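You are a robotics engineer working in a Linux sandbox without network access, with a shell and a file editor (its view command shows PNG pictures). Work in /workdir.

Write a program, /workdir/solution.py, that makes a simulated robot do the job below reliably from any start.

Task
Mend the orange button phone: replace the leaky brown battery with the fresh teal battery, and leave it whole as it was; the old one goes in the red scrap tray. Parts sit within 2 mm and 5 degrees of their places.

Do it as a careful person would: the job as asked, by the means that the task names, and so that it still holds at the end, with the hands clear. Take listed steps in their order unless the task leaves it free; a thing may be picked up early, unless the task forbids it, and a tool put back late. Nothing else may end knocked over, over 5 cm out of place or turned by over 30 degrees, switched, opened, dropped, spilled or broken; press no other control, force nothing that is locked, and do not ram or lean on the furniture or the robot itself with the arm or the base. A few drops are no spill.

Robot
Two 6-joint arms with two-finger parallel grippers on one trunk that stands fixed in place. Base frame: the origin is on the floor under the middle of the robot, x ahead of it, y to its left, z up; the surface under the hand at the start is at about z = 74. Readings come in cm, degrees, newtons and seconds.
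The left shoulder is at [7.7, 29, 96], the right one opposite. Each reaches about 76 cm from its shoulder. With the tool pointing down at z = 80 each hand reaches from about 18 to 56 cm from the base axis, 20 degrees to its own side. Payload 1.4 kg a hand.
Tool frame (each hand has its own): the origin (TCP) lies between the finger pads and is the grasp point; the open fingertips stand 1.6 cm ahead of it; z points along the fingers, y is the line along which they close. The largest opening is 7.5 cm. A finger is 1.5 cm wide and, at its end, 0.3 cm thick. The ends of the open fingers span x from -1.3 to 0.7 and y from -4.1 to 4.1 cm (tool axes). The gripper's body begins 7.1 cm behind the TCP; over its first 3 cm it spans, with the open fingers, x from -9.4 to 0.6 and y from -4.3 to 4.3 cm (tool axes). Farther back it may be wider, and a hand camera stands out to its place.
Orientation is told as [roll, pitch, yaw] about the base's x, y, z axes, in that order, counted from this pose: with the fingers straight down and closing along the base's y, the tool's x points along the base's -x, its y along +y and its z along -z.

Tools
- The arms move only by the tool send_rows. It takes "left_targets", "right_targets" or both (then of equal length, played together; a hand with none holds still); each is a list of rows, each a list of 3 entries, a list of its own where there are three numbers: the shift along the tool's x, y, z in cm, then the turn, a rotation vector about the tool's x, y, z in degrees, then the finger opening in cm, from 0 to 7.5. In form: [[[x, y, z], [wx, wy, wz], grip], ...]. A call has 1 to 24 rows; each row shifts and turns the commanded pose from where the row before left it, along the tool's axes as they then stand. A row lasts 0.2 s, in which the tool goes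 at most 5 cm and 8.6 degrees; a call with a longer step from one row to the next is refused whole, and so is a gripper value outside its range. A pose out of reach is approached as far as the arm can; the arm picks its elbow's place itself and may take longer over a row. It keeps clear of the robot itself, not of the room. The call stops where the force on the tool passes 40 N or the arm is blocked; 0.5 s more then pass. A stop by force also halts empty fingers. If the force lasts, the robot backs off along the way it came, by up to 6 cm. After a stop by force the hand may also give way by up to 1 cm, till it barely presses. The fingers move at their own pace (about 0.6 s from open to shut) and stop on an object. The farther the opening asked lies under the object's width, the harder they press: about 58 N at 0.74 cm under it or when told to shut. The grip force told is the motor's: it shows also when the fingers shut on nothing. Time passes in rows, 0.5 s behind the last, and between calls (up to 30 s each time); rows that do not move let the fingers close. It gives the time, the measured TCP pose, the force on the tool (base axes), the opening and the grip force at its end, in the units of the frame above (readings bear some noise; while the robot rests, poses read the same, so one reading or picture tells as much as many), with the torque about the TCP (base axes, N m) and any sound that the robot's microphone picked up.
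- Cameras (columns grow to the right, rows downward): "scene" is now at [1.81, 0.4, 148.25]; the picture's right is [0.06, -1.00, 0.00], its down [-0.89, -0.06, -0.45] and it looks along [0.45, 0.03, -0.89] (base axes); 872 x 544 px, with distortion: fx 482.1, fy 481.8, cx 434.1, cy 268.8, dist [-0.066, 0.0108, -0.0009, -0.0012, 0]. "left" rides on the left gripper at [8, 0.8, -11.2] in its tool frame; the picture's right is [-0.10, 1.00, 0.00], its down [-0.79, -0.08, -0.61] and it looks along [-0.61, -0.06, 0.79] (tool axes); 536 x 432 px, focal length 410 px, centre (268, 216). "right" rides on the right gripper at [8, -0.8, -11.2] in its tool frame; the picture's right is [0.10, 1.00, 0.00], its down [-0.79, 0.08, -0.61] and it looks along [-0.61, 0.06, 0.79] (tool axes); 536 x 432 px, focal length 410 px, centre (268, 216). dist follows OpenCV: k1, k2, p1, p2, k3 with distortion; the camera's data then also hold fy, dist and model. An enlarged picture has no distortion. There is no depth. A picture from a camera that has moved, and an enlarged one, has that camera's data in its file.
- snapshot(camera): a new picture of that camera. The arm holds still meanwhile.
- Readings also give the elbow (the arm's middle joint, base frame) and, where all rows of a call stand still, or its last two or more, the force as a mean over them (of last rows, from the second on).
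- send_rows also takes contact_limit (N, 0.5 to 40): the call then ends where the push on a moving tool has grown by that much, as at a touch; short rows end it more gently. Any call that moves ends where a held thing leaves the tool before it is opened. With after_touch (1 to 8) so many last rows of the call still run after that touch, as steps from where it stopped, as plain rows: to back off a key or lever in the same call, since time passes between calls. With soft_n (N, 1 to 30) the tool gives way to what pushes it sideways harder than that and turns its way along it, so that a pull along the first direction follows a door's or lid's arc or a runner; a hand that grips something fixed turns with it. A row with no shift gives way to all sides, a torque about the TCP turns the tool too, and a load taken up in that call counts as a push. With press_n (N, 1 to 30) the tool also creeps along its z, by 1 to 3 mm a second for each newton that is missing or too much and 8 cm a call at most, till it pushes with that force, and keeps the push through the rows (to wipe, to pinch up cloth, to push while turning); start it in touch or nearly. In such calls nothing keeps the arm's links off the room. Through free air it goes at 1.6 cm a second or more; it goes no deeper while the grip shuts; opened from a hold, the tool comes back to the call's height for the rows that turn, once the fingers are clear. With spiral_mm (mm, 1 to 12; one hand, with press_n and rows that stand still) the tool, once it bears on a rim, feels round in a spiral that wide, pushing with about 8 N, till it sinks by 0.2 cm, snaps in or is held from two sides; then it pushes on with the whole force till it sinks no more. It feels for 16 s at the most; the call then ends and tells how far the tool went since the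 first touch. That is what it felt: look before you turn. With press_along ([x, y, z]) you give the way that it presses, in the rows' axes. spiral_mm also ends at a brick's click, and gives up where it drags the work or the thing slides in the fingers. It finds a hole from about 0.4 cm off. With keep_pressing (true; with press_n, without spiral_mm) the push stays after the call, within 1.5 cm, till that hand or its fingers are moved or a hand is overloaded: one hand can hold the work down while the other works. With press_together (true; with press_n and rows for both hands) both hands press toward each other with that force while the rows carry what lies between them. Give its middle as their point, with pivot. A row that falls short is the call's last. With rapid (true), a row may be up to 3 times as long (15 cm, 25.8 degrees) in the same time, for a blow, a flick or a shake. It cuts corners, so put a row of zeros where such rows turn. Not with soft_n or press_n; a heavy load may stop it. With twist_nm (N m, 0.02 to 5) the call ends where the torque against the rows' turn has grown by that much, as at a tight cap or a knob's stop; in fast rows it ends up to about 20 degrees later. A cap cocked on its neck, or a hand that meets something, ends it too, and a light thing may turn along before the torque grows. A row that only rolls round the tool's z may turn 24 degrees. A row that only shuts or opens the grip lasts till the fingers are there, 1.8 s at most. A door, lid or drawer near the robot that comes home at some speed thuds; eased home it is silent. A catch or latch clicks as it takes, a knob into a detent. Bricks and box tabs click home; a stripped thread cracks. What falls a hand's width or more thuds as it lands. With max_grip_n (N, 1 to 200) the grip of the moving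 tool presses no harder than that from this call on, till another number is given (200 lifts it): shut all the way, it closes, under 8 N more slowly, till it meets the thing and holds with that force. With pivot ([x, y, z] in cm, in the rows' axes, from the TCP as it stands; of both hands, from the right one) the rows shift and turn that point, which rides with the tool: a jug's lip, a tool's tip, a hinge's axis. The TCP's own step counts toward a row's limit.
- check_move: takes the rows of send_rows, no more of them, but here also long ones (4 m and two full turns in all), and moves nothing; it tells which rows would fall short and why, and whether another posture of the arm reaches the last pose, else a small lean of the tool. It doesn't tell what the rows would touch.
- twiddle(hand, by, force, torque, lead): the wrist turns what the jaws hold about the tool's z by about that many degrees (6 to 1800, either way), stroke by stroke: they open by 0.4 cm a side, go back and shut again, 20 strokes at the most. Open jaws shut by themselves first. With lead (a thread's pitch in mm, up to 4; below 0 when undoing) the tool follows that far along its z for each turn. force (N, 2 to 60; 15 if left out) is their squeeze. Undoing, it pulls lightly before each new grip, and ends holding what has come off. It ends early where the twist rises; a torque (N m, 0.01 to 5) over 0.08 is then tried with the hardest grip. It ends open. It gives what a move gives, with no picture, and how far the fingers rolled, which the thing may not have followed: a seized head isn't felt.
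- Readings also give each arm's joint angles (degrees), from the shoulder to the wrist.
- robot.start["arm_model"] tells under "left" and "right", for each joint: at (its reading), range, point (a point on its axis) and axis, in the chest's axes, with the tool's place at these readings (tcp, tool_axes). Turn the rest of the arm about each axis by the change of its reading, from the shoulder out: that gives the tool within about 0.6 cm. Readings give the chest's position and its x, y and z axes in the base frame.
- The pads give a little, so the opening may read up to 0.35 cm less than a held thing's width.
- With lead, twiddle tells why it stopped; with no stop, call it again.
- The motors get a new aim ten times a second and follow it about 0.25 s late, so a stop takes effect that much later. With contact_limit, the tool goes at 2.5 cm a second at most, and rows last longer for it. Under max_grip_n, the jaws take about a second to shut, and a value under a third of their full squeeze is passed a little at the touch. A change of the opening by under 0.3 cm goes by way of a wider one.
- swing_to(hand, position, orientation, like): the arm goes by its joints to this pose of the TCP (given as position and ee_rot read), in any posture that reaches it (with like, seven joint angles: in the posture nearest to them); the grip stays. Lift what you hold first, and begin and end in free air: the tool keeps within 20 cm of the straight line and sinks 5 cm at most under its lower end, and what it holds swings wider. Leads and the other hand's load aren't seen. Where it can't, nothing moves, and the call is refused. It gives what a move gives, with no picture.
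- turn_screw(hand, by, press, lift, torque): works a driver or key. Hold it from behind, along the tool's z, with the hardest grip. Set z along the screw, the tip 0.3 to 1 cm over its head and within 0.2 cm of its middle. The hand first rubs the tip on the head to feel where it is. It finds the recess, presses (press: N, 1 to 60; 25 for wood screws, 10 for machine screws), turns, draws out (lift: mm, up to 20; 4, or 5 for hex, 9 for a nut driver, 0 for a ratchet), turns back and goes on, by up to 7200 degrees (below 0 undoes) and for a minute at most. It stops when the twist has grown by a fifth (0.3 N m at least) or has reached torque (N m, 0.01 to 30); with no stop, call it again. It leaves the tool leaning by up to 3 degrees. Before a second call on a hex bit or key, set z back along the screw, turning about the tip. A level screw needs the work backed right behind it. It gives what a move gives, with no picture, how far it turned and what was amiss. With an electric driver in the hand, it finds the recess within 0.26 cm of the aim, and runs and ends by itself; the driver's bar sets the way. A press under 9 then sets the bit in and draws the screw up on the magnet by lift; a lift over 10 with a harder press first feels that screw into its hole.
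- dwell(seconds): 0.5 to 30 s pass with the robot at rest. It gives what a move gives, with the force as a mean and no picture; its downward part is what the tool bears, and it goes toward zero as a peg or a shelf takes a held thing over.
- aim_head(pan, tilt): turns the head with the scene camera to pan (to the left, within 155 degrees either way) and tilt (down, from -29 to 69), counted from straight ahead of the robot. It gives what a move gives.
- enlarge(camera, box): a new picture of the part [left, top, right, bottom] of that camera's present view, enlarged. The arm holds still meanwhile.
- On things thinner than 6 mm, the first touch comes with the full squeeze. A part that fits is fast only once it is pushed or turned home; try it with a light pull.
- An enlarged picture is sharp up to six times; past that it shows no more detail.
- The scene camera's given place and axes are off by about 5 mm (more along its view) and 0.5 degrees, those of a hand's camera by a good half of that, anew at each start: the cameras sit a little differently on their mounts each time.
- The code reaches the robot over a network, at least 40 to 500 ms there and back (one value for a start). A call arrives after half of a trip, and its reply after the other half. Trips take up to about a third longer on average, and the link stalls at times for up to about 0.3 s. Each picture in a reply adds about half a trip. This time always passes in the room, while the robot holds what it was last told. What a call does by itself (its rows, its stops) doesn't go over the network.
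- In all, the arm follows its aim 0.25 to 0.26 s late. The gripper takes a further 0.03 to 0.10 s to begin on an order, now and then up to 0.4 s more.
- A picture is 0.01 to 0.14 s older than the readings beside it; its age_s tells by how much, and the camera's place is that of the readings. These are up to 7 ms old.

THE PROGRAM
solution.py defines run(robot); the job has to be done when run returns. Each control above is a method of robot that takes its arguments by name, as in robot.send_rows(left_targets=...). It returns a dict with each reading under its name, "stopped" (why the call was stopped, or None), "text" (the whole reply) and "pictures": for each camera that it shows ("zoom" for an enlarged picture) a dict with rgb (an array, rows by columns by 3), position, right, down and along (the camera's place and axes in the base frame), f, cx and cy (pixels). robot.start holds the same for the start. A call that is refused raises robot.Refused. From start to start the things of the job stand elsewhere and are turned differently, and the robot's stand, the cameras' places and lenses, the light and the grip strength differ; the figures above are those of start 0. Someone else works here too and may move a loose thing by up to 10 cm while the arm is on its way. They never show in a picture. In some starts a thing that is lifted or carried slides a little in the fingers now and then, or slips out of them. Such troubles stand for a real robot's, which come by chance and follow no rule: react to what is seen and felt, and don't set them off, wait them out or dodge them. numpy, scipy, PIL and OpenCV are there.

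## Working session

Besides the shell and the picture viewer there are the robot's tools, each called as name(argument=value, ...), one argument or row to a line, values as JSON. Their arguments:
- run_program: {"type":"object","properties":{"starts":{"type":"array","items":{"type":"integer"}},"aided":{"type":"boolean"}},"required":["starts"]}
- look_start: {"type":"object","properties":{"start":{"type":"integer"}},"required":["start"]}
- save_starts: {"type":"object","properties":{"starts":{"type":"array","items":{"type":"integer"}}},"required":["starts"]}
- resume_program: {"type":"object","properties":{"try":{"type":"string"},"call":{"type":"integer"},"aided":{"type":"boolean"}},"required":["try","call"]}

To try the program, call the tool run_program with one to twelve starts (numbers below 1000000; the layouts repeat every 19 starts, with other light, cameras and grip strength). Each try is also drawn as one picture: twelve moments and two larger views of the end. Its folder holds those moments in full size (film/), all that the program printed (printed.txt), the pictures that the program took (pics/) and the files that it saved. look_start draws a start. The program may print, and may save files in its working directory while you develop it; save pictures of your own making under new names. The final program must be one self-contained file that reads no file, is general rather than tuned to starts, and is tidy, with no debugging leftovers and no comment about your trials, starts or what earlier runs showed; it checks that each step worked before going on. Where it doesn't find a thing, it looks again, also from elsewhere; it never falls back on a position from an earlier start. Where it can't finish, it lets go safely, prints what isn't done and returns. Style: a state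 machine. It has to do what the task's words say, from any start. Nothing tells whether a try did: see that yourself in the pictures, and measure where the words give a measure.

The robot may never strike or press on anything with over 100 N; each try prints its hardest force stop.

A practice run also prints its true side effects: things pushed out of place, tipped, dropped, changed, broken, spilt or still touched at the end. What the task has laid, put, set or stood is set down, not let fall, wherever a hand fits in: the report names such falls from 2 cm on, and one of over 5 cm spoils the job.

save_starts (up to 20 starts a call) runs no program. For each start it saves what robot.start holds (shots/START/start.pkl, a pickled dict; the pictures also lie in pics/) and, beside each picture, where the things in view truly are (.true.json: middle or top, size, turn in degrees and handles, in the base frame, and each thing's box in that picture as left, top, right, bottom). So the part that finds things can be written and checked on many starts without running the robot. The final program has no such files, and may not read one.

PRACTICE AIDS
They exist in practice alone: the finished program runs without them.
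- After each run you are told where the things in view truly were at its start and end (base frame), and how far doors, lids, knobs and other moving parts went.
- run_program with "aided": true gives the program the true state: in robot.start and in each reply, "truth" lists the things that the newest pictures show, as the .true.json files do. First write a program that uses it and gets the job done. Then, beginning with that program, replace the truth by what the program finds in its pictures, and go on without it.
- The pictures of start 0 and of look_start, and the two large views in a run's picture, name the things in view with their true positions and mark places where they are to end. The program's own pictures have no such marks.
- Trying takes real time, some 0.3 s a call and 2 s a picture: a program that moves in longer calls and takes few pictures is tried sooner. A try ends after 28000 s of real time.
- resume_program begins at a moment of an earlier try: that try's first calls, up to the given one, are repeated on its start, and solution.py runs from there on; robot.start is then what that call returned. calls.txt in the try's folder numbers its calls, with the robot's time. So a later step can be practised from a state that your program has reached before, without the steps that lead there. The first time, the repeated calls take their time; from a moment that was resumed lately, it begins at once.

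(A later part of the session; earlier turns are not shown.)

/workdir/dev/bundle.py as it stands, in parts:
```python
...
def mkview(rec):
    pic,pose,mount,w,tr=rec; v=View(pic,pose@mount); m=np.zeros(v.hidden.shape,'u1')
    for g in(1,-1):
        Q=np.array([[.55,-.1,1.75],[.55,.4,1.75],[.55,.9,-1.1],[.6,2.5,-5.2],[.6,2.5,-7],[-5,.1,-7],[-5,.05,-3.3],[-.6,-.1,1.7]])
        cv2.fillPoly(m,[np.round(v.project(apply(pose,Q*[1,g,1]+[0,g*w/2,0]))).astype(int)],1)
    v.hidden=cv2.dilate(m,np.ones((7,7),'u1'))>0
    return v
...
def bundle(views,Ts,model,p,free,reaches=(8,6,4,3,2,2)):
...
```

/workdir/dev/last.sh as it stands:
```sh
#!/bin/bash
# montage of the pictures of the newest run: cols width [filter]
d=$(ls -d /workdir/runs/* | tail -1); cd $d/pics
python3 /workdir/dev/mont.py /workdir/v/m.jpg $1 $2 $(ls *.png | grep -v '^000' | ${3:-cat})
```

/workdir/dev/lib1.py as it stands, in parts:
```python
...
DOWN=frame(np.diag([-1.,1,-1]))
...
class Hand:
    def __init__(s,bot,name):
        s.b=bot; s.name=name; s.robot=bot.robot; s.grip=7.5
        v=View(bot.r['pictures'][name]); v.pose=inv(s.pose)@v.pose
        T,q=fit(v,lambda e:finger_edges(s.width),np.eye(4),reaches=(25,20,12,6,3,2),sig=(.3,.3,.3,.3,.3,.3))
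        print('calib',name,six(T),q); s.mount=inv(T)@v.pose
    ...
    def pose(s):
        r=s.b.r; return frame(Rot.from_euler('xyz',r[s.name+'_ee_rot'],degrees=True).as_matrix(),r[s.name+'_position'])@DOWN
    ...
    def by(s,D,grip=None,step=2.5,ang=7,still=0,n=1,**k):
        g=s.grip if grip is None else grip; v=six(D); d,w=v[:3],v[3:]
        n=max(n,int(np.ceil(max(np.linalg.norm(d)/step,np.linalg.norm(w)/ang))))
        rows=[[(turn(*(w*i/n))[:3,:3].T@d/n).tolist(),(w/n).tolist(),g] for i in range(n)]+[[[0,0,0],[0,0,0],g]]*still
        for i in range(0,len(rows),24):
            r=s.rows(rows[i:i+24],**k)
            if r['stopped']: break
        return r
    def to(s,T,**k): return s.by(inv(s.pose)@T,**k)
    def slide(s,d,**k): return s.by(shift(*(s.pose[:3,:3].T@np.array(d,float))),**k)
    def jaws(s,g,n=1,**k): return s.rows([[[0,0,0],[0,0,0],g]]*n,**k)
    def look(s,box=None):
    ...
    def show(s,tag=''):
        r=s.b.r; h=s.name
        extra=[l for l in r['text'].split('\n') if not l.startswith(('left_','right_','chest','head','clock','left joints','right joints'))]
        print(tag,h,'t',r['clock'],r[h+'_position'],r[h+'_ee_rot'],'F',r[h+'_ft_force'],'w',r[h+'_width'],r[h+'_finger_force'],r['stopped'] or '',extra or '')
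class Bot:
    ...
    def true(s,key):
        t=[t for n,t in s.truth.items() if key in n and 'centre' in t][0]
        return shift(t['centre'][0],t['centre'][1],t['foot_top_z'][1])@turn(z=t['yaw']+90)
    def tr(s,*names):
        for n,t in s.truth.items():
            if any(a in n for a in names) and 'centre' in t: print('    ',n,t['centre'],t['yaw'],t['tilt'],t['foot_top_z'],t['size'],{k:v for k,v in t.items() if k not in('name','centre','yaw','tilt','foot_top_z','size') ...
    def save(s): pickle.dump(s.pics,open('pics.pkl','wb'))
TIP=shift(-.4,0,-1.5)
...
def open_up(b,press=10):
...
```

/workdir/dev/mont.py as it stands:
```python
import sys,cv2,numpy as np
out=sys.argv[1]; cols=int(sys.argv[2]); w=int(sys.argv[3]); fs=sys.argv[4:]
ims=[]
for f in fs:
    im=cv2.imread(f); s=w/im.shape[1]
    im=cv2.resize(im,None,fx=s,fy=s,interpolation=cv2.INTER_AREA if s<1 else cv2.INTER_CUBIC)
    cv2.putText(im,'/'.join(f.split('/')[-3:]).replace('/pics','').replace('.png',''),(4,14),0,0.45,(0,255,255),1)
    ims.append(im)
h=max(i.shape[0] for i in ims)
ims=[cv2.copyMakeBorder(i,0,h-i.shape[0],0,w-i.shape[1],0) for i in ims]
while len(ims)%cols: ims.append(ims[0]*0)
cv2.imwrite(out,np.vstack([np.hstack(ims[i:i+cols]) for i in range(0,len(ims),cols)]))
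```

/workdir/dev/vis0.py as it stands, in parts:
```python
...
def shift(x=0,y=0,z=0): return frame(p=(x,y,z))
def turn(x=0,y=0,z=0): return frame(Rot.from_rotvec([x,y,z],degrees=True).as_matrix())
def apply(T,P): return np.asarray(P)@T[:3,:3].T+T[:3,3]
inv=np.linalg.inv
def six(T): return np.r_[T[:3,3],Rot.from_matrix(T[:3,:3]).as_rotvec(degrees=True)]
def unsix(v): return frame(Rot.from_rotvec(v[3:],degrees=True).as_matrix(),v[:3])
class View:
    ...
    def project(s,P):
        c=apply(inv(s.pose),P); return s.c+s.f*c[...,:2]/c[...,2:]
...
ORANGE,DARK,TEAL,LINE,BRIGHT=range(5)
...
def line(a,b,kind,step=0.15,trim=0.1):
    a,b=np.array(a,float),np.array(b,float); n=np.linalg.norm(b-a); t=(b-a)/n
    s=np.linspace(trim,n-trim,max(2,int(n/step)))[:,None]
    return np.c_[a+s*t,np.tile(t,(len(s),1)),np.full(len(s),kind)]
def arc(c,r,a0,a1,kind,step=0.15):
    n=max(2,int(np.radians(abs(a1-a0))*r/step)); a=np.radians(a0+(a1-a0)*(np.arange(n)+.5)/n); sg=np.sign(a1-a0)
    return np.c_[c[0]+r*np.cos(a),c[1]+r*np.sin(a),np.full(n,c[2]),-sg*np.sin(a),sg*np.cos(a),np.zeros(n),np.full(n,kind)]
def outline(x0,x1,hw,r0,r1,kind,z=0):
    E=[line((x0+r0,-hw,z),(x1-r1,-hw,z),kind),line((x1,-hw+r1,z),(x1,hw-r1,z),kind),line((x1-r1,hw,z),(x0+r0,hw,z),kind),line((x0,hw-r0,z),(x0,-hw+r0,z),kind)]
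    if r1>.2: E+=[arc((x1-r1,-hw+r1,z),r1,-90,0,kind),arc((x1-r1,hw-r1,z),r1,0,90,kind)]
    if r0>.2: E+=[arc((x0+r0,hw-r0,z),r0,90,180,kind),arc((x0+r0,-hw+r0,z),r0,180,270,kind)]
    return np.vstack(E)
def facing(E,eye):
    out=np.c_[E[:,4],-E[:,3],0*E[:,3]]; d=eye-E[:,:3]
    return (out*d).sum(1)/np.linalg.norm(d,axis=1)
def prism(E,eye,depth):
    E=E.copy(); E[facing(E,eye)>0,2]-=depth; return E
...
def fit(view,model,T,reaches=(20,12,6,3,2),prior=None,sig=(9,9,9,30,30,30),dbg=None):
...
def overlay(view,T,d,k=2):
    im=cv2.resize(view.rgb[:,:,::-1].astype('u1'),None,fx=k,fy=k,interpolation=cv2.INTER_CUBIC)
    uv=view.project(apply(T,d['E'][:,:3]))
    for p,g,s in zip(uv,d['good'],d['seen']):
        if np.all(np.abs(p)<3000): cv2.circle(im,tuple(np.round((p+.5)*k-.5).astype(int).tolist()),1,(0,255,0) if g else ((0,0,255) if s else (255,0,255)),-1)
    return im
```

View /workdir/v/m.jpg

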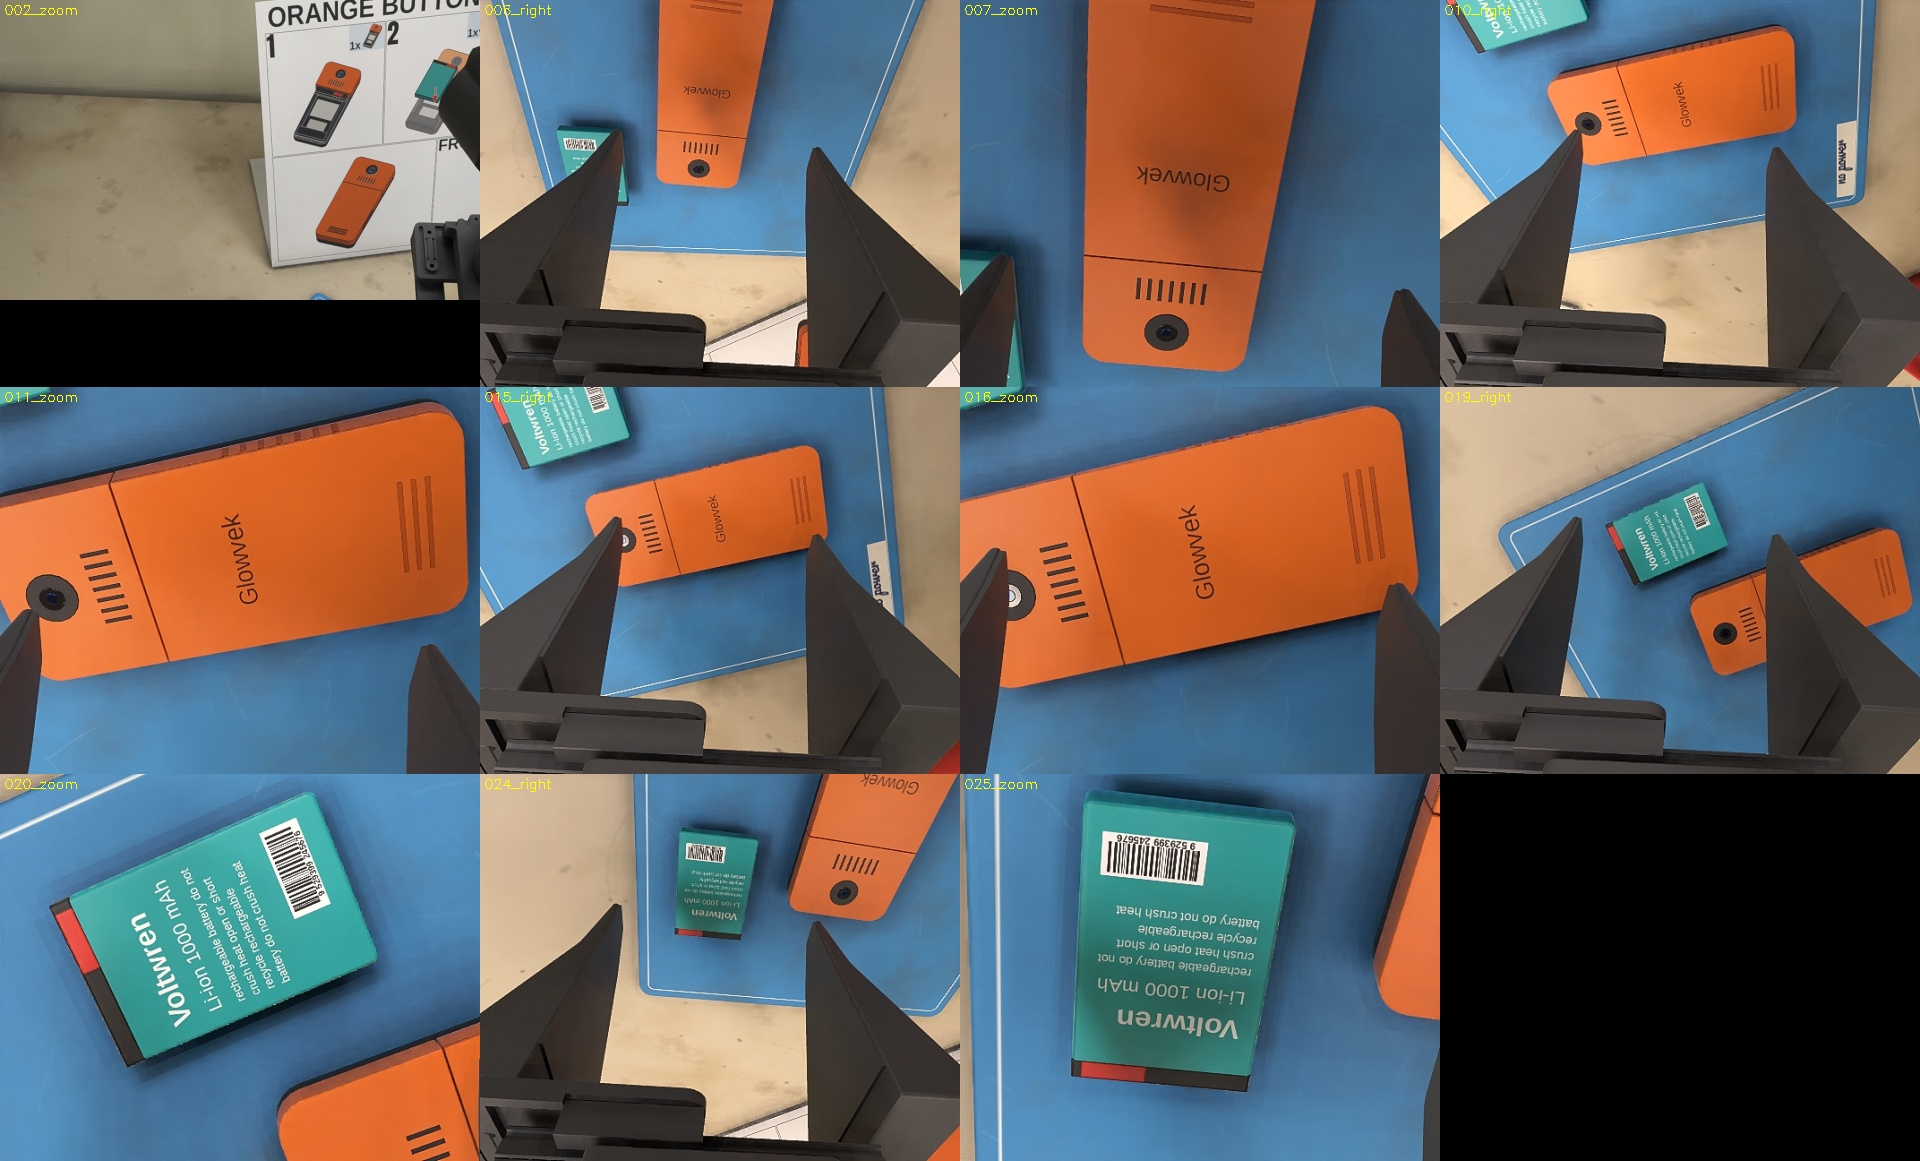

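```bash
cd /workdir; cat > dev/lib2.py <<'EOF'
def rect(x0,x1,y0,y1,z,kind,step=.15,trim=.1):
    c=[(x0,y0,z),(x1,y0,z),(x1,y1,z),(x0,y1,z)]
    return np.vstack([line(c[i],c[(i+1)%4],kind,step,trim) for i in range(4)])
def phone_open(eye):
    E=outline(2.03,5.6,2.4,0,.7,ORANGE); fr=E[:,4]<-.999; f=facing(E,eye)>0
    keep=~(fr&f); E[f,2]-=.77
    U=outline(-5.58,5.6,2.3,.7,.7,DARK,-.72); Lo=outline(-5.58,5.6,2.3,.7,.7,DARK,-1.42)
    U=U[(facing(U,eye)<-.03)&(U[:,0]<1)]; Lo=Lo[(facing(Lo,eye)>.2)&(Lo[:,0]<1)]
    return np.vstack([E[keep],arc((4.32,0,0),.65,0,360,DARK,.12),rect(1.4,1.8,-1.5,-.3,-.17,ORANGE,.1,.06),U,Lo])
def battery(eye,kind=TEAL):
    E=outline(-2.65,2.3,1.7,0,0,kind); end=E[:,4]>.999
    S=prism(E[~end],eye,.55); E=E[end&(E[:,1]>-.2)]
    return np.vstack([S,E,rect(2.3,2.65,-1.5,-.3,0,ORANGE,.1,.06)])
def hide(v,T,x0,x1,hw,d,m=.08):
    P=np.array([[x,y,z] for x in(x0-m,x1+m) for y in(-hw-m,hw+m) for z in(0,-d)])
    M=v.hidden.astype('u1'); cv2.fillConvexPoly(M,cv2.convexHull(np.round(v.project(apply(T,P))).astype('i4')),1); v.hidden=M>0
EOF
cat > dev/e12.py <<'EOF'
def run(robot):
    b=Bot(robot); A=b.R
    B=b.true('teal')
    for yaw,pitch,off in((0,0,(0,0,2.5)),(0,-25,(0,0,2.5)),(0,25,(0,0,4)),(45,0,(-2,-2,3)),(80,-35,(0,-2,2)),(80,0,(0,-2.5,3)),(-40,0,(-2,2,3))):
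        A.to(B@shift(*off)@turn(z=yaw)@turn(y=pitch)@DOWN@TIP,grip=7.5); A.show()
        v=A.look(); T,q=fit(v,battery,B,reaches=(40,30,20,12,6,3,2),sig=(2,2,1,3,3,5)); print(six(T),q)
        u=v.project(apply(T,[0,0,-.2])); A.look([u[0]-110,max(0,u[1]-90),u[0]+110,max(0,u[1]-90)+177])
    G=shift(0,0,-.3)@DOWN@shift(0,0,-1.6)
    A.to(B@shift(0,0,2)@G,grip=4.4)
    T,q=fit(A.look(),battery,B,reaches=(40,30,20,12,6,3,2),sig=(2,2,1,3,3,5))
    for h in(1,.5,1,.5):
      for i in range(7):
        A.to(T@shift(0,0,h)@G,step=.5)
        T,q=fit(A.look(),battery,T,reaches=(12,6,3,2),sig=(.3,.3,.3,2,2,2)); print(h,six(inv(shift(0,0,h))@inv(T)@A.pose@inv(G)),six(T),round(q,2))
    b.save()
EOF
cat dev/vis0.py dev/lib1.py dev/lib2.py dev/e12.py > solution.py
```

```text
(no output)
```

run_program(
  starts=[0],
  aided=true,
)

```text
start 0: the program ran to its end; ended at 47 s after 79 calls; force stops 0; side effects: none; picture: runs/012_start0/film.png
truly, at the start (base frame, cm): orange button phone middle [37.4, -5.7, 75.3], turned -124.0 degrees; fresh teal battery middle [38.5, -13.6, 75.6], turned -122.0 degrees; orange battery cover middle [35.9, -4.7, 75.7], turned -124.0 degrees; scrap top [33.9, 23.1, 74.4], turned -90.0 degrees; red scrap tray middle [33.9, 23.1, 75.5], turned -90.0 degrees; blue repair pad middle [39.2, -6.7, 74.6], turned -122.0 degrees; battery leaflet middle [71.4, -16.7, 87.3], turned -77.0 degrees
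truly, at the end (base frame, cm): orange button phone middle [37.4, -5.7, 75.3], turned -124.0 degrees; fresh teal battery middle [38.5, -13.6, 75.6], turned -122.0 degrees; orange battery cover middle [35.9, -4.7, 75.7], turned -124.0 degrees; scrap top [33.9, 23.1, 74.4], turned -90.0 degrees; blue repair pad middle [39.2, -6.7, 74.6], turned -122.0 degrees; red scrap tray middle [33.9, 23.1, 75.5], turned -90.0 degrees; battery leaflet middle [71.4, -16.7, 87.3], turned -77.0 degrees
  0.93 -0.2  -0.21] [ 38.69 -14.    75.65   0.44   5.06 -33.13] 0.95
1 [ 0.25 -0.09 -0.02  0.37  0.63 -0.08] [ 38.58 -13.84  75.69   0.02   4.94 -32.83] 0.89
1 [ 0.    0.   -0.1   0.23  0.04  0.09] [ 38.62 -13.88  75.65  -0.23   5.09 -32.8 ] 0.93
1 [-0.02  0.01 -0.12  0.17 -0.15  0.13] [ 38.6  -13.89  75.66  -0.33   5.22 -32.93] 0.94
1 [-0.04 -0.01 -0.12  0.17 -0.02  0.2 ] [ 38.58 -13.89  75.66  -0.48   5.13 -33.  ] 0.94
1 [-0.09 -0.09  0.06 -0.22  0.31 -0.29] [ 38.56 -13.92  75.67  -0.54   5.13 -32.89] 0.93
1 [-0.04 -0.03  0.05  0.17  0.14 -0.18] [ 38.63 -13.94  75.65  -0.65   5.12 -33.01] 0.95
0.5 [ 0.   -0.01  0.16 -0.31 -0.23  0.01] [ 38.65 -13.9   75.66  -0.51   5.37 -33.01] 0.96
0.5 [ 0.06  0.14 -0.02  0.39 -0.85  0.19] [ 38.7  -13.97  75.66  -0.49   5.8  -33.19] 0.94
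0.5 [-0.08  0.11  0.02  0.43  0.16  0.49] [ 38.65 -14.06  75.7   -0.81   5.67 -33.26] 0.95
0.5 [-0.12  0.02  0.03  0.1   0.    0.23] [ 38.67 -14.07  75.65  -0.81   5.84 -33.29] 0.97
0.5 [-0.01  0.02 -0.07 -0.19  0.12  0.03] [ 38.66 -14.06  75.67  -0.83   5.73 -33.28] 0.95
0.5 [ 0.   -0.01 -0.06 -0.15  0.35 -0.1 ] [ 38.7  -14.02  75.67  -0.83   5.49 -33.26] 0.96
0.5 [-0.09 -0.12 -0.21 -0.27  0.17 -0.17] [ 38.71 -14.09  75.69  -0.75   5.67 -33.19] 0.96
1 [ 0.03  0.02 -0.2  -0.22  0.43 -0.1 ] [ 38.63 -14.04  75.68  -0.88   5.42 -33.26] 0.92
1 [ 0.14  0.09  0.24  0.26 -0.03 -0.16] [ 38.62 -13.98  75.7   -0.81   5.25 -33.12] 0.95
1 [ 0.07 -0.12  0.12 -0.12 -0.27 -0.18] [ 38.61 -13.9   75.69  -0.6    5.33 -32.92] 0.94
1 [ 0.04 -0.09  0.09 -0.16 -0.33 -0.12] [ 38.56 -13.9   75.66  -0.62   5.5  -32.97] 0.97
1 [-0.01  0.01  0.07  0.24 -0.1   0.  ] [ 38.6  -13.89  75.65  -0.76   5.41 -33.09] 0.96
1 [-0.01  0.01  0.08  0.27 -0.09 -0.  ] [ 38.6  -13.91  75.65  -0.79   5.4  -33.08] 0.96
1 [ 0.04  0.05 -0.12  0.16  0.06  0.22] [ 38.58 -13.91  75.69  -0.88   5.48 -32.99] 0.94
0.5 [ 0.08  0.1   0.17  0.27 -0.04  0.27] [ 38.66 -13.92  75.68  -0.82   5.35 -33.16] 0.96
0.5 [ 0.01  0.02  0.02 -0.09 -0.22 -0.21] [ 38.63 -13.89  75.66  -0.77   5.55 -33.07] 0.96
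0.5 [-0.03 -0.01 -0.07 -0.12 -0.27 -0.19] [ 38.62 -13.94  75.67  -0.77   5.81 -33.08] 0.95
0.5 [-0.05 -0.06 -0.16 -0.24 -0.09  0.07] [ 38.61 -13.93  75.69  -0.86   5.85 -33.03] 0.96
0.5 [-0.08  0.06 -0.08  0.07  0.46  0.1 ] [ 38.61 -13.98  75.66  -1.04   5.64 -33.14] 0.95
0.5 [-0.07  0.07 -0.03  0.02  0.57  0.17] [ 38.64 -14.    75.67  -0.93   5.49 -33.22] 0.95
0.5 [-0.05 -0.12 -0.15 -0.46  0.04  0.03] [ 38.67 -14.    75.7   -0.8    5.59 -33.1 ] 0.98
```

```bash
cd /workdir; cat > dev/t6.py <<'EOF'
exec(open('dev/bundle.py').read()); exec(open('dev/lib2.py').read())
pics=pickle.load(open('runs/012_start0/pics.pkl','rb'))[:14]
T0=shift(38.5,-13.6,75.8)@turn(z=-32)
p=dict(x0=-2.65,xs=2.3,x1=2.65,d=.55,r=.21,ry0=-1.5,ry1=-.3,rx0=2.3,rx1=2.65,b0=-2.2,b1=-1.35,by0=-1.4,by1=.35,hw=1.7,zt=0,zn=0)
def bat(eye,p):
    E=outline(p['x0'],p['xs'],p['hw'],0,0,TEAL); end=E[:,4]>.999; S=E[~end]; f=facing(S,eye)>0
    S[f,2]-=p['d']; S[~f,2]-=p['zt']; E=E[end&(E[:,1]>-.2)]
    return np.vstack([S,E,rect(p['rx0'],p['rx1'],p['ry0'],p['ry1'],0,ORANGE,.1,.06),rect(p['b0'],p['b1'],p['by0'],p['by1'],0,ORANGE,.1,.06),line((p['x1'],-.2,0),(p['x1'],1.7,0),DARK)])
views=[];Ts=[]
for i in range(0,14,2):
    v=mkview(pics[i]); T,q=fit(v,battery,T0,reaches=[40,30,20,12,8,6,3],sig=(2,2,1,3,3,5)); 
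    v=mkview(pics[i+1]); T,q=fit(v,battery,T,reaches=[12,8,6],sig=(1,1,1,1,1,1)); views.append(v); Ts.append(T); print(six(T),q)
Ts=bundle(views,Ts,bat,p,'xs d zt ry0 ry1 rx0 rx1 b0 b1 by0 by1 hw'.split(),(14,12,10,8,6,4,3,2,2))
ims=[]
for v,T in zip(views,Ts):
    d={}; T,q=fit(v,lambda e:bat(e,p),T,reaches=[2],dbg=d); ims.append(overlay(v,T,d,1)); print(six(T),q)
ims.append(ims[0]*0)
cv2.imwrite('v/m.jpg',np.vstack([np.hstack(ims[i:i+4]) for i in(0,4)]))
EOF
python3 dev/t6.py
```

```text
[ 38.65 -14.07  75.58   0.88   6.42 -33.  ] 0.734375
[ 38.6  -14.01  75.49  -0.44   2.33 -32.64] 0.96875
[ 38.42 -13.86  76.07  -0.31   0.94 -33.42] 0.9296875
[ 38.68 -13.91  75.33   1.32   3.16 -32.58] 0.78125
[ 38.46 -13.63  75.26  -0.8    3.28 -32.43] 0.984375
[ 38.31 -13.81  75.52  -2.26   3.   -33.08] 0.96875
[ 38.51 -14.68  74.72  -0.67   1.35 -32.78] 0.84375
{'xs': (2.27, 0.004), 'd': (0.524, 0.005), 'zt': (0.028, 0.011), 'ry0': (-1.511, 0.007), 'ry1': (-0.298, 0.006), 'rx0': (2.277, 0.005), 'rx1': (2.647, 0.005), 'b0': (-2.182, 0.003), 'b1': (-1.444, 0.003), 'by0': (-1.377, 0.005), 'by1': (0.33, 0.004), 'hw': (1.698, 0.004)} [0.45 0.16 0.15 0.09 0.12 0.17 0.27]
[ 38.63 -14.06  75.64   0.92   6.24 -33.11] 0.7340425531914894
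[ 38.56 -13.99  75.54  -0.34   2.06 -32.65] 0.9574468085106383
[ 38.43 -13.86  76.16  -0.94   2.38 -33.46] 0.9787234042553191
[ 38.41 -13.91  75.69  -1.04   2.34 -33.18] 0.9840425531914894
[ 38.42 -13.69  75.3   -0.01   3.05 -32.38] 1.0
[ 38.29 -13.86  75.6   -1.52   2.47 -33.24] 0.9893617021276596
[ 38.36 -14.44  75.06   1.37  -1.97 -31.26] 0.7659574468085106
```

View /workdir/v/m.jpg

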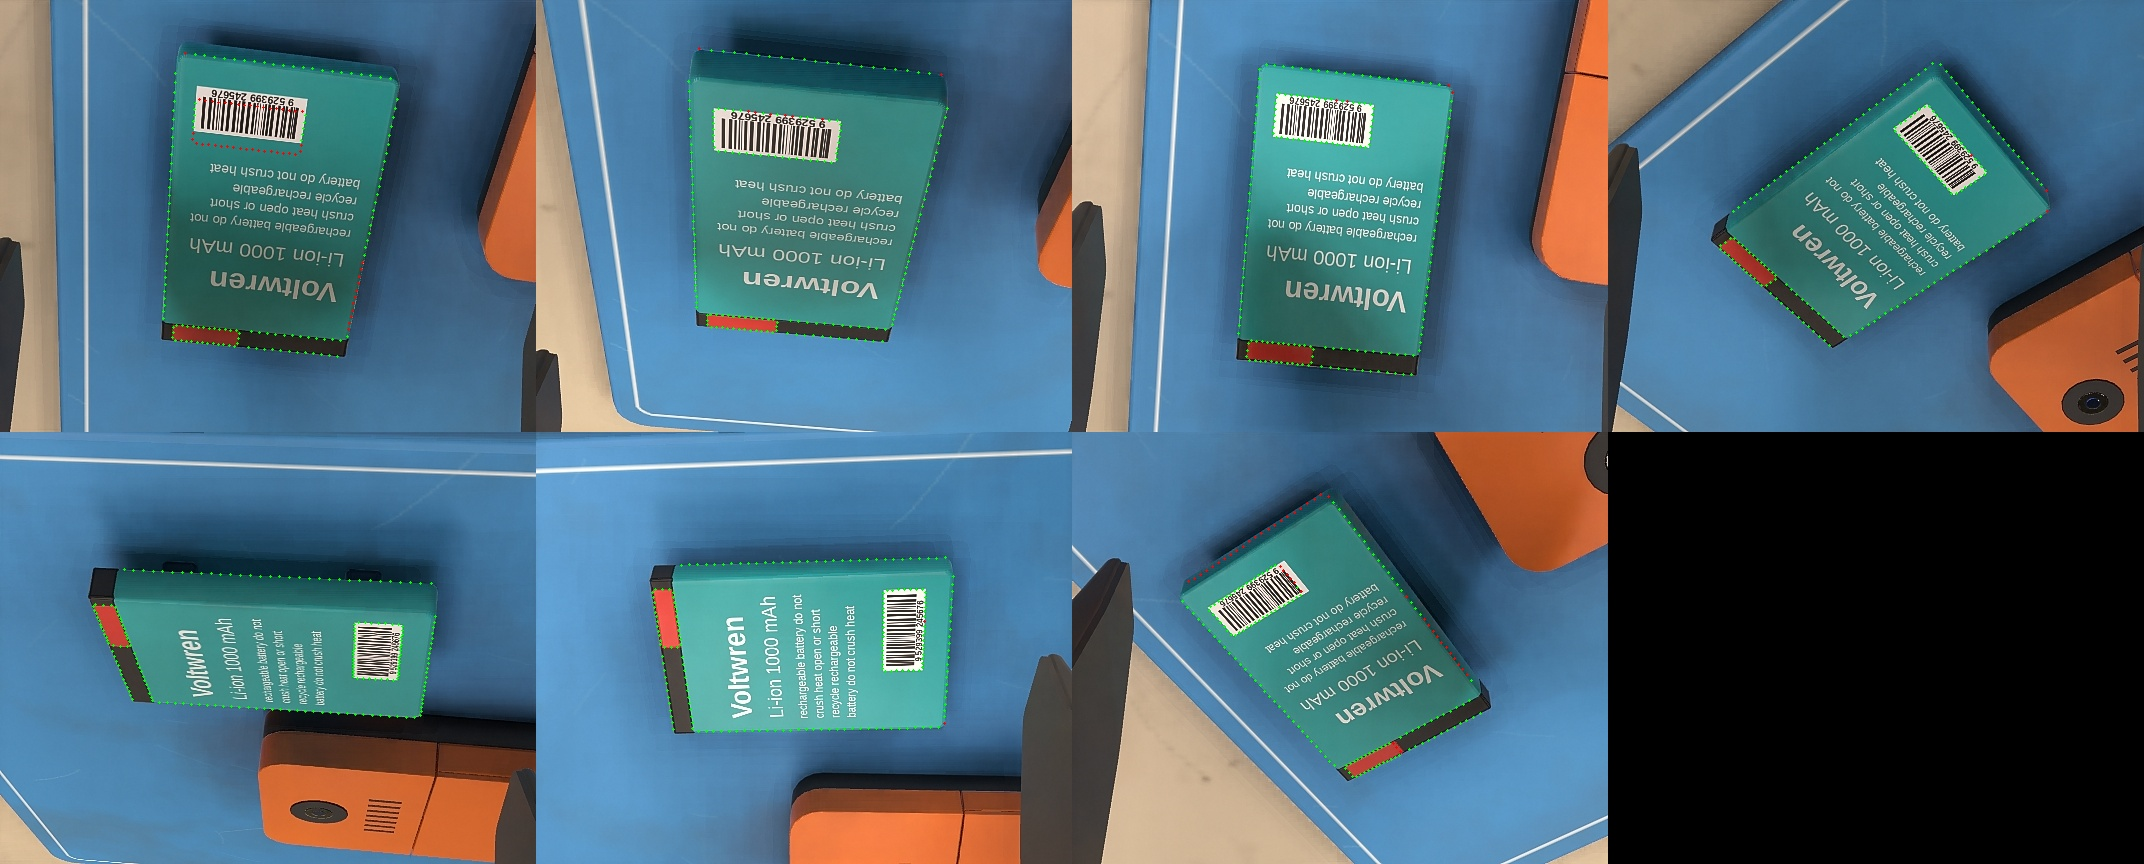

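```bash
cd /workdir; python3 - <<'EOF'
s=open('dev/lib2.py').read()
s=s.replace("E=outline(-2.65,2.3,1.7,0,0,kind)","E=outline(-2.65,2.27,1.7,0,0,kind)").replace("prism(E[~end],eye,.55)","prism(E[~end],eye,.53)")
s=s.replace("rect(2.3,2.65,-1.5,-.3,0,ORANGE,.1,.06)])","rect(2.28,2.65,-1.51,-.3,0,ORANGE,.1,.06),rect(-2.185,-1.444,-1.377,.33,0,ORANGE if kind==TEAL else BRIGHT,.1,.06)])")
s+='''
def servo(A,P,model,G,tol,n=8,held=None,pr=True,gain=1):
    for i in range(n+1):
        v=A.look()
        X=np.eye(4)
        if held is not None:
            B,qb=fit(v,held['model'],A.pose@held['X'],reaches=(6,3,2),sig=(.1,.1,.1,1,1,1)); held['X']=inv(A.pose)@B; hide(v,B,*held['box']); X=held['X']
        P,q=fit(v,model,P,reaches=(20,12,6,3,2),sig=(.3,.3,.3,2,2,2))
        e=six(inv(G)@inv(P)@A.pose@X); e[:3]=(inv(P)@A.pose@X)[:3,3]-G[:3,3]
        if pr: print('   err',e,round(q,2),*((round(qb,2),six(inv(DOWN)@X)) if held else ()))
        if np.all(abs(e)<tol) or i==n: return P
        A.by(unsix(gain*six(inv(A.pose)@P@G@inv(X))),step=.5)
'''
open('dev/lib2.py','w').write(s)
s=open('dev/lib1.py').read()
s=s.replace("v=View(bot.r['pictures'][name]);","v=View((bot.r.get('pictures') or {}).get(name) or s.robot.snapshot(camera=name)['pictures'][name]);").replace("s.grip=7.5\n","s.grip=7.5 if bot.r[name+'_finger_force']<3 else 0\n")
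open('dev/lib1.py','w').write(s)
EOF
cat > dev/e13.py <<'EOF'
def run(robot):
    b=Bot(robot); A=b.L
    open_up(b)
    A.slide([-5,15,8]); A=b.R
    P=b.true('phone')
    A.to(P@shift(-1.4,0,3)@DOWN@TIP,grip=7.5); A.show()
    P,q=fit(A.look(),phone_open,P,reaches=(40,30,20,12,6,3,2),sig=(2,2,1,3,3,5)); print(six(P),q)
    G=shift(-1.45,0,-.5)@DOWN@shift(0,0,-1.6)
    A.to(P@shift(0,0,1.)@G,grip=4.3)
    P=servo(A,P,phone_open,shift(0,0,.6)@G,[.2,.15,.3,1,1,1])
    P=servo(A,P,phone_open,G,[.2,.15,.08,1,1,1])
    A.jaws(0,6,max_grip_n=20); A.show('shut')
    A.slide([0,0,3],step=.5); A.slide([-9,-16,0]); A.slide([0,0,-5.5],step=.5,contact_limit=6); A.show(); A.jaws(5,3); A.slide([0,0,4]); b.tr('brown')
    B=b.true('teal'); G=shift(0,0,-.3)@DOWN@shift(0,0,-1.6)
    A.to(B@shift(0,0,2.5)@G,grip=4.4)
    B,q=fit(A.look(),battery,B,reaches=(40,30,20,12,6,3,2),sig=(2,2,1,3,3,5)); print(six(B),q)
    B=servo(A,B,battery,shift(0,0,.8)@G,[.2,.15,.3,1,1,1])
    B=servo(A,B,battery,G,[.2,.12,.05,1,1,1])
    A.jaws(0,6,max_grip_n=20); A.show('shut'); b.tr('teal')
    B,q=fit(A.look(),battery,B,reaches=(12,6,3,2),sig=(.3,.3,.3,2,2,2)); X=inv(A.pose)@B; print(six(inv(DOWN)@X),q)
    held=dict(model=battery,X=X,box=(-2.65,2.65,1.7,.55))
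    A.slide([0,0,2],step=.5); b.tr('teal')
    S=shift(-1.44,0,-.21)
    A.to(P@shift(0,0,1.6)@S@inv(X))
    P=servo(A,P,phone_open,shift(0,0,1.0)@S,[.1,.1,.2,1,1,.6],held=held)
    P=servo(A,P,phone_open,shift(0,0,.75)@S,[.05,.05,.1,1,1,.5],held=held)
    for i in range(7):
        A.slide(-P[:3,2]*.2); A.show('down'); P=servo(A,P,phone_open,S,1,0,held=held); b.tr('teal','phone')
    A.jaws(4.2,4); A.show(); A.look(); A.slide([0,0,2],step=.5); A.look(); b.tr('teal','phone')
    b.save()
EOF
cat dev/vis0.py dev/lib1.py dev/lib2.py dev/e13.py > solution.py
```

```text
(no output)
```

run_program(
  starts=[0],
  aided=true,
)

```text
start 0: the program ran to its end; ended at 91 s after 111 calls; force stops 0; side effects: none; picture: runs/013_start0/film.png
truly, at the start (base frame, cm): orange button phone middle [37.4, -5.7, 75.3], turned -124.0 degrees; fresh teal battery middle [38.5, -13.6, 75.6], turned -122.0 degrees; orange battery cover middle [35.9, -4.7, 75.7], turned -124.0 degrees; scrap top [33.9, 23.1, 74.4], turned -90.0 degrees; red scrap tray middle [33.9, 23.1, 75.5], turned -90.0 degrees; blue repair pad middle [39.2, -6.7, 74.6], turned -122.0 degrees; battery leaflet middle [71.4, -16.7, 87.3], turned -77.0 degrees
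truly, at the end (base frame, cm): orange button phone middle [37.2, -5.6, 75.3], turned -124.0 degrees; fresh teal battery middle [35.9, -4.8, 75.6], turned -124.0 degrees; orange battery cover middle [44.1, 7.6, 74.4], turned -123.0 degrees; leaky brown battery middle [27.3, -20.8, 74.3], turned -124.0 degrees; scrap top [33.9, 23.1, 74.4], turned -90.0 degrees; blue repair pad middle [39.2, -6.7, 74.6], turned -122.0 degrees; red scrap tray middle [33.9, 23.1, 75.5], turned -90.0 degrees; battery leaflet middle [71.4, -16.7, 87.3], turned -77.0 degrees
on phone [37.3, -5.5, 75.3] -124.0 0 [74.6, 76.1] [4.8, 11.2, 1.5] 
     fresh teal battery [36.2, -4.6, 76.2] -124.0 0 [75.9, 76.5] [3.4, 5.3, 0.6] 
down right t 83.2 [36.48, -5.09, 77.47] [-1.6, 1.5, -35.1] F [-0.8, -0.5, 1.2] w 3.36 16.5  
   err [ 0.06  0.08  0.45 -0.01  0.04 -0.06] 1.0 0.9 [-0.14 -0.01 -1.23 -0.46  0.38 -0.11]
     orange button phone [37.3, -5.5, 75.3] -124.0 0 [74.6, 76.1] [4.8, 11.2, 1.5] 
     fresh teal battery [36.2, -4.6, 76.1] -124.0 0 [75.8, 76.4] [3.4, 5.3, 0.6] 
down right t 84.2 [36.49, -5.05, 77.3] [-1.5, 1.5, -35.1] F [-0.4, 0.1, 0.3] w 3.36 16.5  
   err [ 0.05  0.13  0.27  0.02  0.04 -0.12] 1.0 0.85 [-0.14 -0.01 -1.23 -0.46  0.43 -0.14]
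     orange button phone [37.3, -5.5, 75.3] -124.0 0 [74.6, 76.1] [4.8, 11.2, 1.5] 
     fresh teal battery [36.2, -4.6, 75.9] -124.0 0 [75.6, 76.2] [3.4, 5.3, 0.6] 
down right t 85.2 [36.52, -5.0, 77.19] [-1.5, 1.5, -35.0] F [0.5, 0.1, 1.0] w 3.36 16.4  
   err [ 0.04  0.16  0.17 -0.09  0.03 -0.02] 1.0 0.92 [-0.16 -0.   -1.22 -0.56  0.41 -0.07]
     orange button phone [37.3, -5.5, 75.3] -124.0 0 [74.6, 76.1] [4.8, 11.2, 1.5] 
     fresh teal battery [36.2, -4.5, 75.8] -124.0 0 [75.5, 76.1] [3.4, 5.3, 0.6] 
down right t 86.2 [36.45, -5.03, 77.11] [-1.5, 1.5, -35.0] F [0.4, -0.1, 1.3] w 3.36 16.3  
   err [ 0.04  0.1   0.05  0.04  0.12 -0.17] 1.0 0.93 [-0.13 -0.01 -1.25 -0.35  0.51 -0.16]
     orange button phone [37.3, -5.5, 75.3] -123.0 0 [74.6, 76.1] [4.8, 11.2, 1.5] 
     fresh teal battery [36.2, -4.6, 75.7] -124.0 0 [75.4, 76.0] [3.4, 5.3, 0.6] 
down right t 87.2 [36.45, -5.02, 77.1] [-1.5, 1.5, -35.0] F [0.6, 0.4, 3.4] w 3.36 17.0  
   err [ 0.05  0.1   0.03  0.18  0.05 -0.18] 1.0 0.95 [-0.12 -0.01 -1.26 -0.22  0.44 -0.16]
     orange button phone [37.3, -5.5, 75.3] -123.0 0 [74.6, 76.1] [4.8, 11.2, 1.5] 
     fresh teal battery [36.2, -4.6, 75.7] -124.0 0 [75.4, 76.0] [3.4, 5.3, 0.6] 
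down right t 88.2 [36.44, -5.01, 77.07] [-1.5, 1.5, -35.0] F [-0.3, -1.2, 4.5] w 3.36 16.5  
   err [ 0.05  0.1   0.02  0.31  0.   -0.18] 1.0 0.94 [-0.12 -0.01 -1.27 -0.12  0.38 -0.16]
     orange button phone [37.3, -5.4, 75.3] -123.0 0 [74.6, 76.1] [4.8, 11.2, 1.5] 
     fresh teal battery [36.2, -4.6, 75.7] -124.0 0 [75.4, 76.0] [3.4, 5.3, 0.6] 
 right t 89.8 [36.45, -4.98, 77.09] [-1.4, 1.7, -35.1] F [-1.1, -0.8, 3.4] w 4.28 0.6  
     orange button phone [37.2, -5.6, 75.3] -124.0 0 [74.6, 76.1] [4.8, 11.2, 1.5] 
     fresh teal battery [35.9, -4.8, 75.6] -124.0 0 [75.3, 75.8] [3.4, 5.3, 0.6]
```

```bash
cd /workdir; tail -n +23 $(ls -d runs/* | tail -1)/printed.txt | cut -c1-220; dev/last.sh 4 500 'tail -12'
```

```text
rel right t 21.4 [40.11, -8.15, 79.63] [50.1, 4.1, 9.7] F [2.5, 0.0, -0.3] w 0.0 28.9  
 left t 25.9 [43.65, 7.36, 79.91] [-0.9, -30.1, -31.6] F [-0.6, -0.5, 0.2] w 4.69 27.6  
down left t 28.7 [43.81, 7.18, 76.21] [-0.9, -30.2, -31.7] F [-0.2, -0.6, 0.9] w 4.69 27.8 stopped in row 10 (left hand): the force on the tool changed by as much as was asked; the commanded pose now lies on the row's li
     orange battery cover [44.1, 7.5, 74.7] -123.0 1 [74.2, 75.1] [4.8, 7.6, 0.8] 
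     orange button phone [37.3, -5.5, 75.3] -124.0 0 [74.6, 76.1] [4.8, 11.2, 1.5] 
     orange battery cover [44.1, 7.6, 74.4] -123.0 0 [74.0, 74.7] [4.8, 7.6, 0.8] 
     leaky brown battery [36.1, -4.6, 75.6] -124.0 0 [75.3, 75.8] [3.4, 5.3, 0.6] 
 right t 36.1 [36.61, -5.05, 80.7] [0.5, 0.0, -33.8] F [0.1, -0.6, -0.4] w 7.51 0.0  
[ 37.3   -5.98  75.94  -0.64   2.34 -35.03] 0.9776785714285714
   err [-0.24 -0.1   0.45  0.39  0.03 -0.09] 1.0
   err [-0.14  0.07 -0.09 -0.28 -0.17 -0.14] 1.0
   err [-0.14  0.06  0.51 -0.29 -0.19 -0.14] 1.0
   err [ 0.01 -0.15  0.03  0.25  0.08  0.23] 1.0
   err [ 0.03 -0.11  0.    0.21  0.14  0.17] 1.0
shut right t 43.3 [36.45, -5.19, 77.15] [-1.6, 2.2, -35.3] F [-1.4, -0.9, 0.1] w 3.32 16.3  
 right t 49.9 [27.44, -20.99, 75.83] [-1.5, 2.2, -35.3] F [-0.9, -0.2, 0.5] w 3.32 15.6 stopped in row 10 (right hand): the force on the tool changed by as much as was asked; the commanded pose now lies on the row's line
     leaky brown battery [27.3, -20.8, 74.3] -124.0 0 [74.0, 74.6] [3.4, 5.3, 0.6] 
[ 38.39 -13.88  75.59  -0.24   1.73 -32.81] 0.9488636363636364
   err [ 0.04  0.36  2.4  -1.32 -1.92 -1.02] 0.96
   err [-0.33 -0.07 -0.01  0.22 -0.4  -0.56] 0.98
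   err [-0.   -0.02 -0.21 -0.02  0.12 -0.04] 0.99
   err [ 0.   -0.03  0.59 -0.1   0.11 -0.04] 0.99
   err [ 0.13  0.18  0.32 -0.41 -0.17  0.34] 0.98
   err [ 0.01 -0.07 -0.12  0.15 -0.12  0.27] 0.99
   err [-0.1  -0.06 -0.12 -0.05  0.27 -0.08] 0.98
   err [-0.07 -0.03 -0.11 -0.06  0.19 -0.13] 0.99
   err [ 0.05  0.01  0.    0.13 -0.02  0.03] 0.99
shut right t 64.7 [38.71, -13.98, 76.99] [-1.4, 1.6, -33.2] F [-0.7, 0.7, -0.3] w 3.36 16.6  
     fresh teal battery [38.4, -13.6, 75.6] -122.0 0 [75.3, 75.9] [3.4, 5.3, 0.6] 
[-0.12 -0.   -1.28 -0.07  0.18 -0.03] 0.9926470588235294
     fresh teal battery [38.2, -13.7, 77.1] -122.0 1 [76.8, 77.4] [3.4, 5.3, 0.6] 
   err [ 0.23  0.05  0.92  0.69 -0.51 -0.15] 1.0 0.97 [-0.12 -0.01 -1.28 -0.13  0.19 -0.01]
   err [ 0.15 -0.03  0.19 -0.13  0.1  -0.2 ] 1.0 0.92 [-0.12 -0.   -1.27 -0.12  0.26 -0.03]
   err [ 0.1  -0.03  0.09 -0.24  0.23 -0.15] 1.0 0.96 [-0.12 -0.   -1.26 -0.22  0.19 -0.05]
   err [-0.16  0.07  0.09 -0.18  0.26  0.25] 1.0 0.93 [-0.14 -0.   -1.25 -0.27  0.32 -0.04]
   err [-0.13  0.05 -0.17 -0.03  0.05  0.25] 1.0 0.92 [-0.14 -0.   -1.24 -0.38  0.28 -0.06]
   err [-0.15  0.02 -0.2  -0.11  0.03  0.03] 1.0 0.88 [-0.14 -0.   -1.23 -0.43  0.32 -0.06]
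   err [-0.04 -0.09 -0.19 -0.08  0.23  0.02] 1.0 0.92 [-0.15 -0.   -1.23 -0.39  0.5  -0.07]
   err [-0.03 -0.07  0.07 -0.08  0.09 -0.04] 1.0 0.9 [-0.15 -0.   -1.23 -0.37  0.54 -0.07]
   err [-0.03 -0.07  0.07 -0.06  0.12 -0.04] 1.0 0.9 [-0.15 -0.   -1.23 -0.35  0.56 -0.08]
   err [ 0.02 -0.1   0.08 -0.07  0.08 -0.02] 1.0 0.96 [-0.14 -0.   -1.24 -0.33  0.48 -0.11]
   err [ 0.06 -0.02  0.08  0.11 -0.2  -0.06] 1.0 0.9 [-0.13 -0.   -1.25 -0.31  0.41 -0.08]
   err [ 0.09  0.06  0.14  0.26 -0.17 -0.06] 1.0 0.88 [-0.13 -0.   -1.25 -0.32  0.36 -0.09]
   err [ 0.1   0.09  0.09  0.39 -0.25 -0.07] 1.0 0.88 [-0.13 -0.   -1.26 -0.31  0.33 -0.1 ]
   err [ 0.05  0.01 -0.05  0.11  0.09 -0.11] 1.0 0.93 [-0.13 -0.01 -1.26 -0.25  0.4  -0.14]
   err [ 0.05  0.02 -0.04  0.1   0.09 -0.09] 1.0 0.92 [-0.13 -0.   -1.25 -0.25  0.4  -0.12]
down right t 82.2 [36.46, -5.11, 77.64] [-1.6, 1.5, -35.1] F [-0.1, 0.7, -0.5] w 3.36 17.0  
   err [ 0.05  0.06  0.59 -0.08 -0.04 -0.05] 1.0 0.79 [-0.14 -0.   -1.23 -0.4   0.34 -0.07]
     orange button phone [37.3, -5.5, 75.3] -124.0 0 [74.6, 76.1] [4.8, 11.2, 1.5] 
     fresh teal battery [36.2, -4.6, 76.2] -124.0 0 [75.9, 76.5] [3.4, 5.3, 0.6] 
down right t 83.2 [36.48, -5.09, 77.47] [-1.6, 1.5, -35.1] F [-0.8, -0.5, 1.2] w 3.36 16.5  
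   err [ 0.06  0.08  0.45 -0.01  0.04 -0.06] 1.0 0.9 [-0.14 -0.01 -1.23 -0.46  0.38 -0.11]
     orange button phone [37.3, -5.5, 75.3] -124.0 0 [74.6, 76.1] [4.8, 11.2, 1.5] 
     fresh teal battery [36.2, -4.6, 76.1] -124.0 0 [75.8, 76.4] [3.4, 5.3, 0.6] 
down right t 84.2 [36.49, -5.05, 77.3] [-1.5, 1.5, -35.1] F [-0.4, 0.1, 0.3] w 3.36 16.5  
   err [ 0.05  0.13  0.27  0.02  0.04 -0.12] 1.0 0.85 [-0.14 -0.01 -1.23 -0.46  0.43 -0.14]
     orange button phone [37.3, -5.5, 75.3] -124.0 0 [74.6, 76.1] [4.8, 11.2, 1.5] 
     fresh teal battery [36.2, -4.6, 75.9] -124.0 0 [75.6, 76.2] [3.4, 5.3, 0.6] 
down right t 85.2 [36.52, -5.0, 77.19] [-1.5, 1.5, -35.0] F [0.5, 0.1, 1.0] w 3.36 16.4  
   err [ 0.04  0.16  0.17 -0.09  0.03 -0.02] 1.0 0.92 [-0.16 -0.   -1.22 -0.56  0.41 -0.07]
     orange button phone [37.3, -5.5, 75.3] -124.0 0 [74.6, 76.1] [4.8, 11.2, 1.5] 
     fresh teal battery [36.2, -4.5, 75.8] -124.0 0 [75.5, 76.1] [3.4, 5.3, 0.6] 
down right t 86.2 [36.45, -5.03, 77.11] [-1.5, 1.5, -35.0] F [0.4, -0.1, 1.3] w 3.36 16.3  
   err [ 0.04  0.1   0.05  0.04  0.12 -0.17] 1.0 0.93 [-0.13 -0.01 -1.25 -0.35  0.51 -0.16]
     orange button phone [37.3, -5.5, 75.3] -123.0 0 [74.6, 76.1] [4.8, 11.2, 1.5] 
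     fresh teal battery [36.2, -4.6, 75.7] -124.0 0 [75.4, 76.0] [3.4, 5.3, 0.6] 
down right t 87.2 [36.45, -5.02, 77.1] [-1.5, 1.5, -35.0] F [0.6, 0.4, 3.4] w 3.36 17.0  
   err [ 0.05  0.1   0.03  0.18  0.05 -0.18] 1.0 0.95 [-0.12 -0.01 -1.26 -0.22  0.44 -0.16]
     orange button phone [37.3, -5.5, 75.3] -123.0 0 [74.6, 76.1] [4.8, 11.2, 1.5] 
     fresh teal battery [36.2, -4.6, 75.7] -124.0 0 [75.4, 76.0] [3.4, 5.3, 0.6] 
down right t 88.2 [36.44, -5.01, 77.07] [-1.5, 1.5, -35.0] F [-0.3, -1.2, 4.5] w 3.36 16.5  
   err [ 0.05  0.1   0.02  0.31  0.   -0.18] 1.0 0.94 [-0.12 -0.01 -1.27 -0.12  0.38 -0.16]
     orange button phone [37.3, -5.4, 75.3] -123.0 0 [74.6, 76.1] [4.8, 11.2, 1.5] 
     fresh teal battery [36.2, -4.6, 75.7] -124.0 0 [75.4, 76.0] [3.4, 5.3, 0.6] 
 right t 89.8 [36.45, -4.98, 77.09] [-1.4, 1.7, -35.1] F [-1.1, -0.8, 3.4] w 4.28 0.6  
     orange button phone [37.2, -5.6, 75.3] -124.0 0 [74.6, 76.1] [4.8, 11.2, 1.5] 
     fresh teal battery [35.9, -4.8, 75.6] -124.0 0 [75.3, 75.8] [3.4, 5.3, 0.6] 
```

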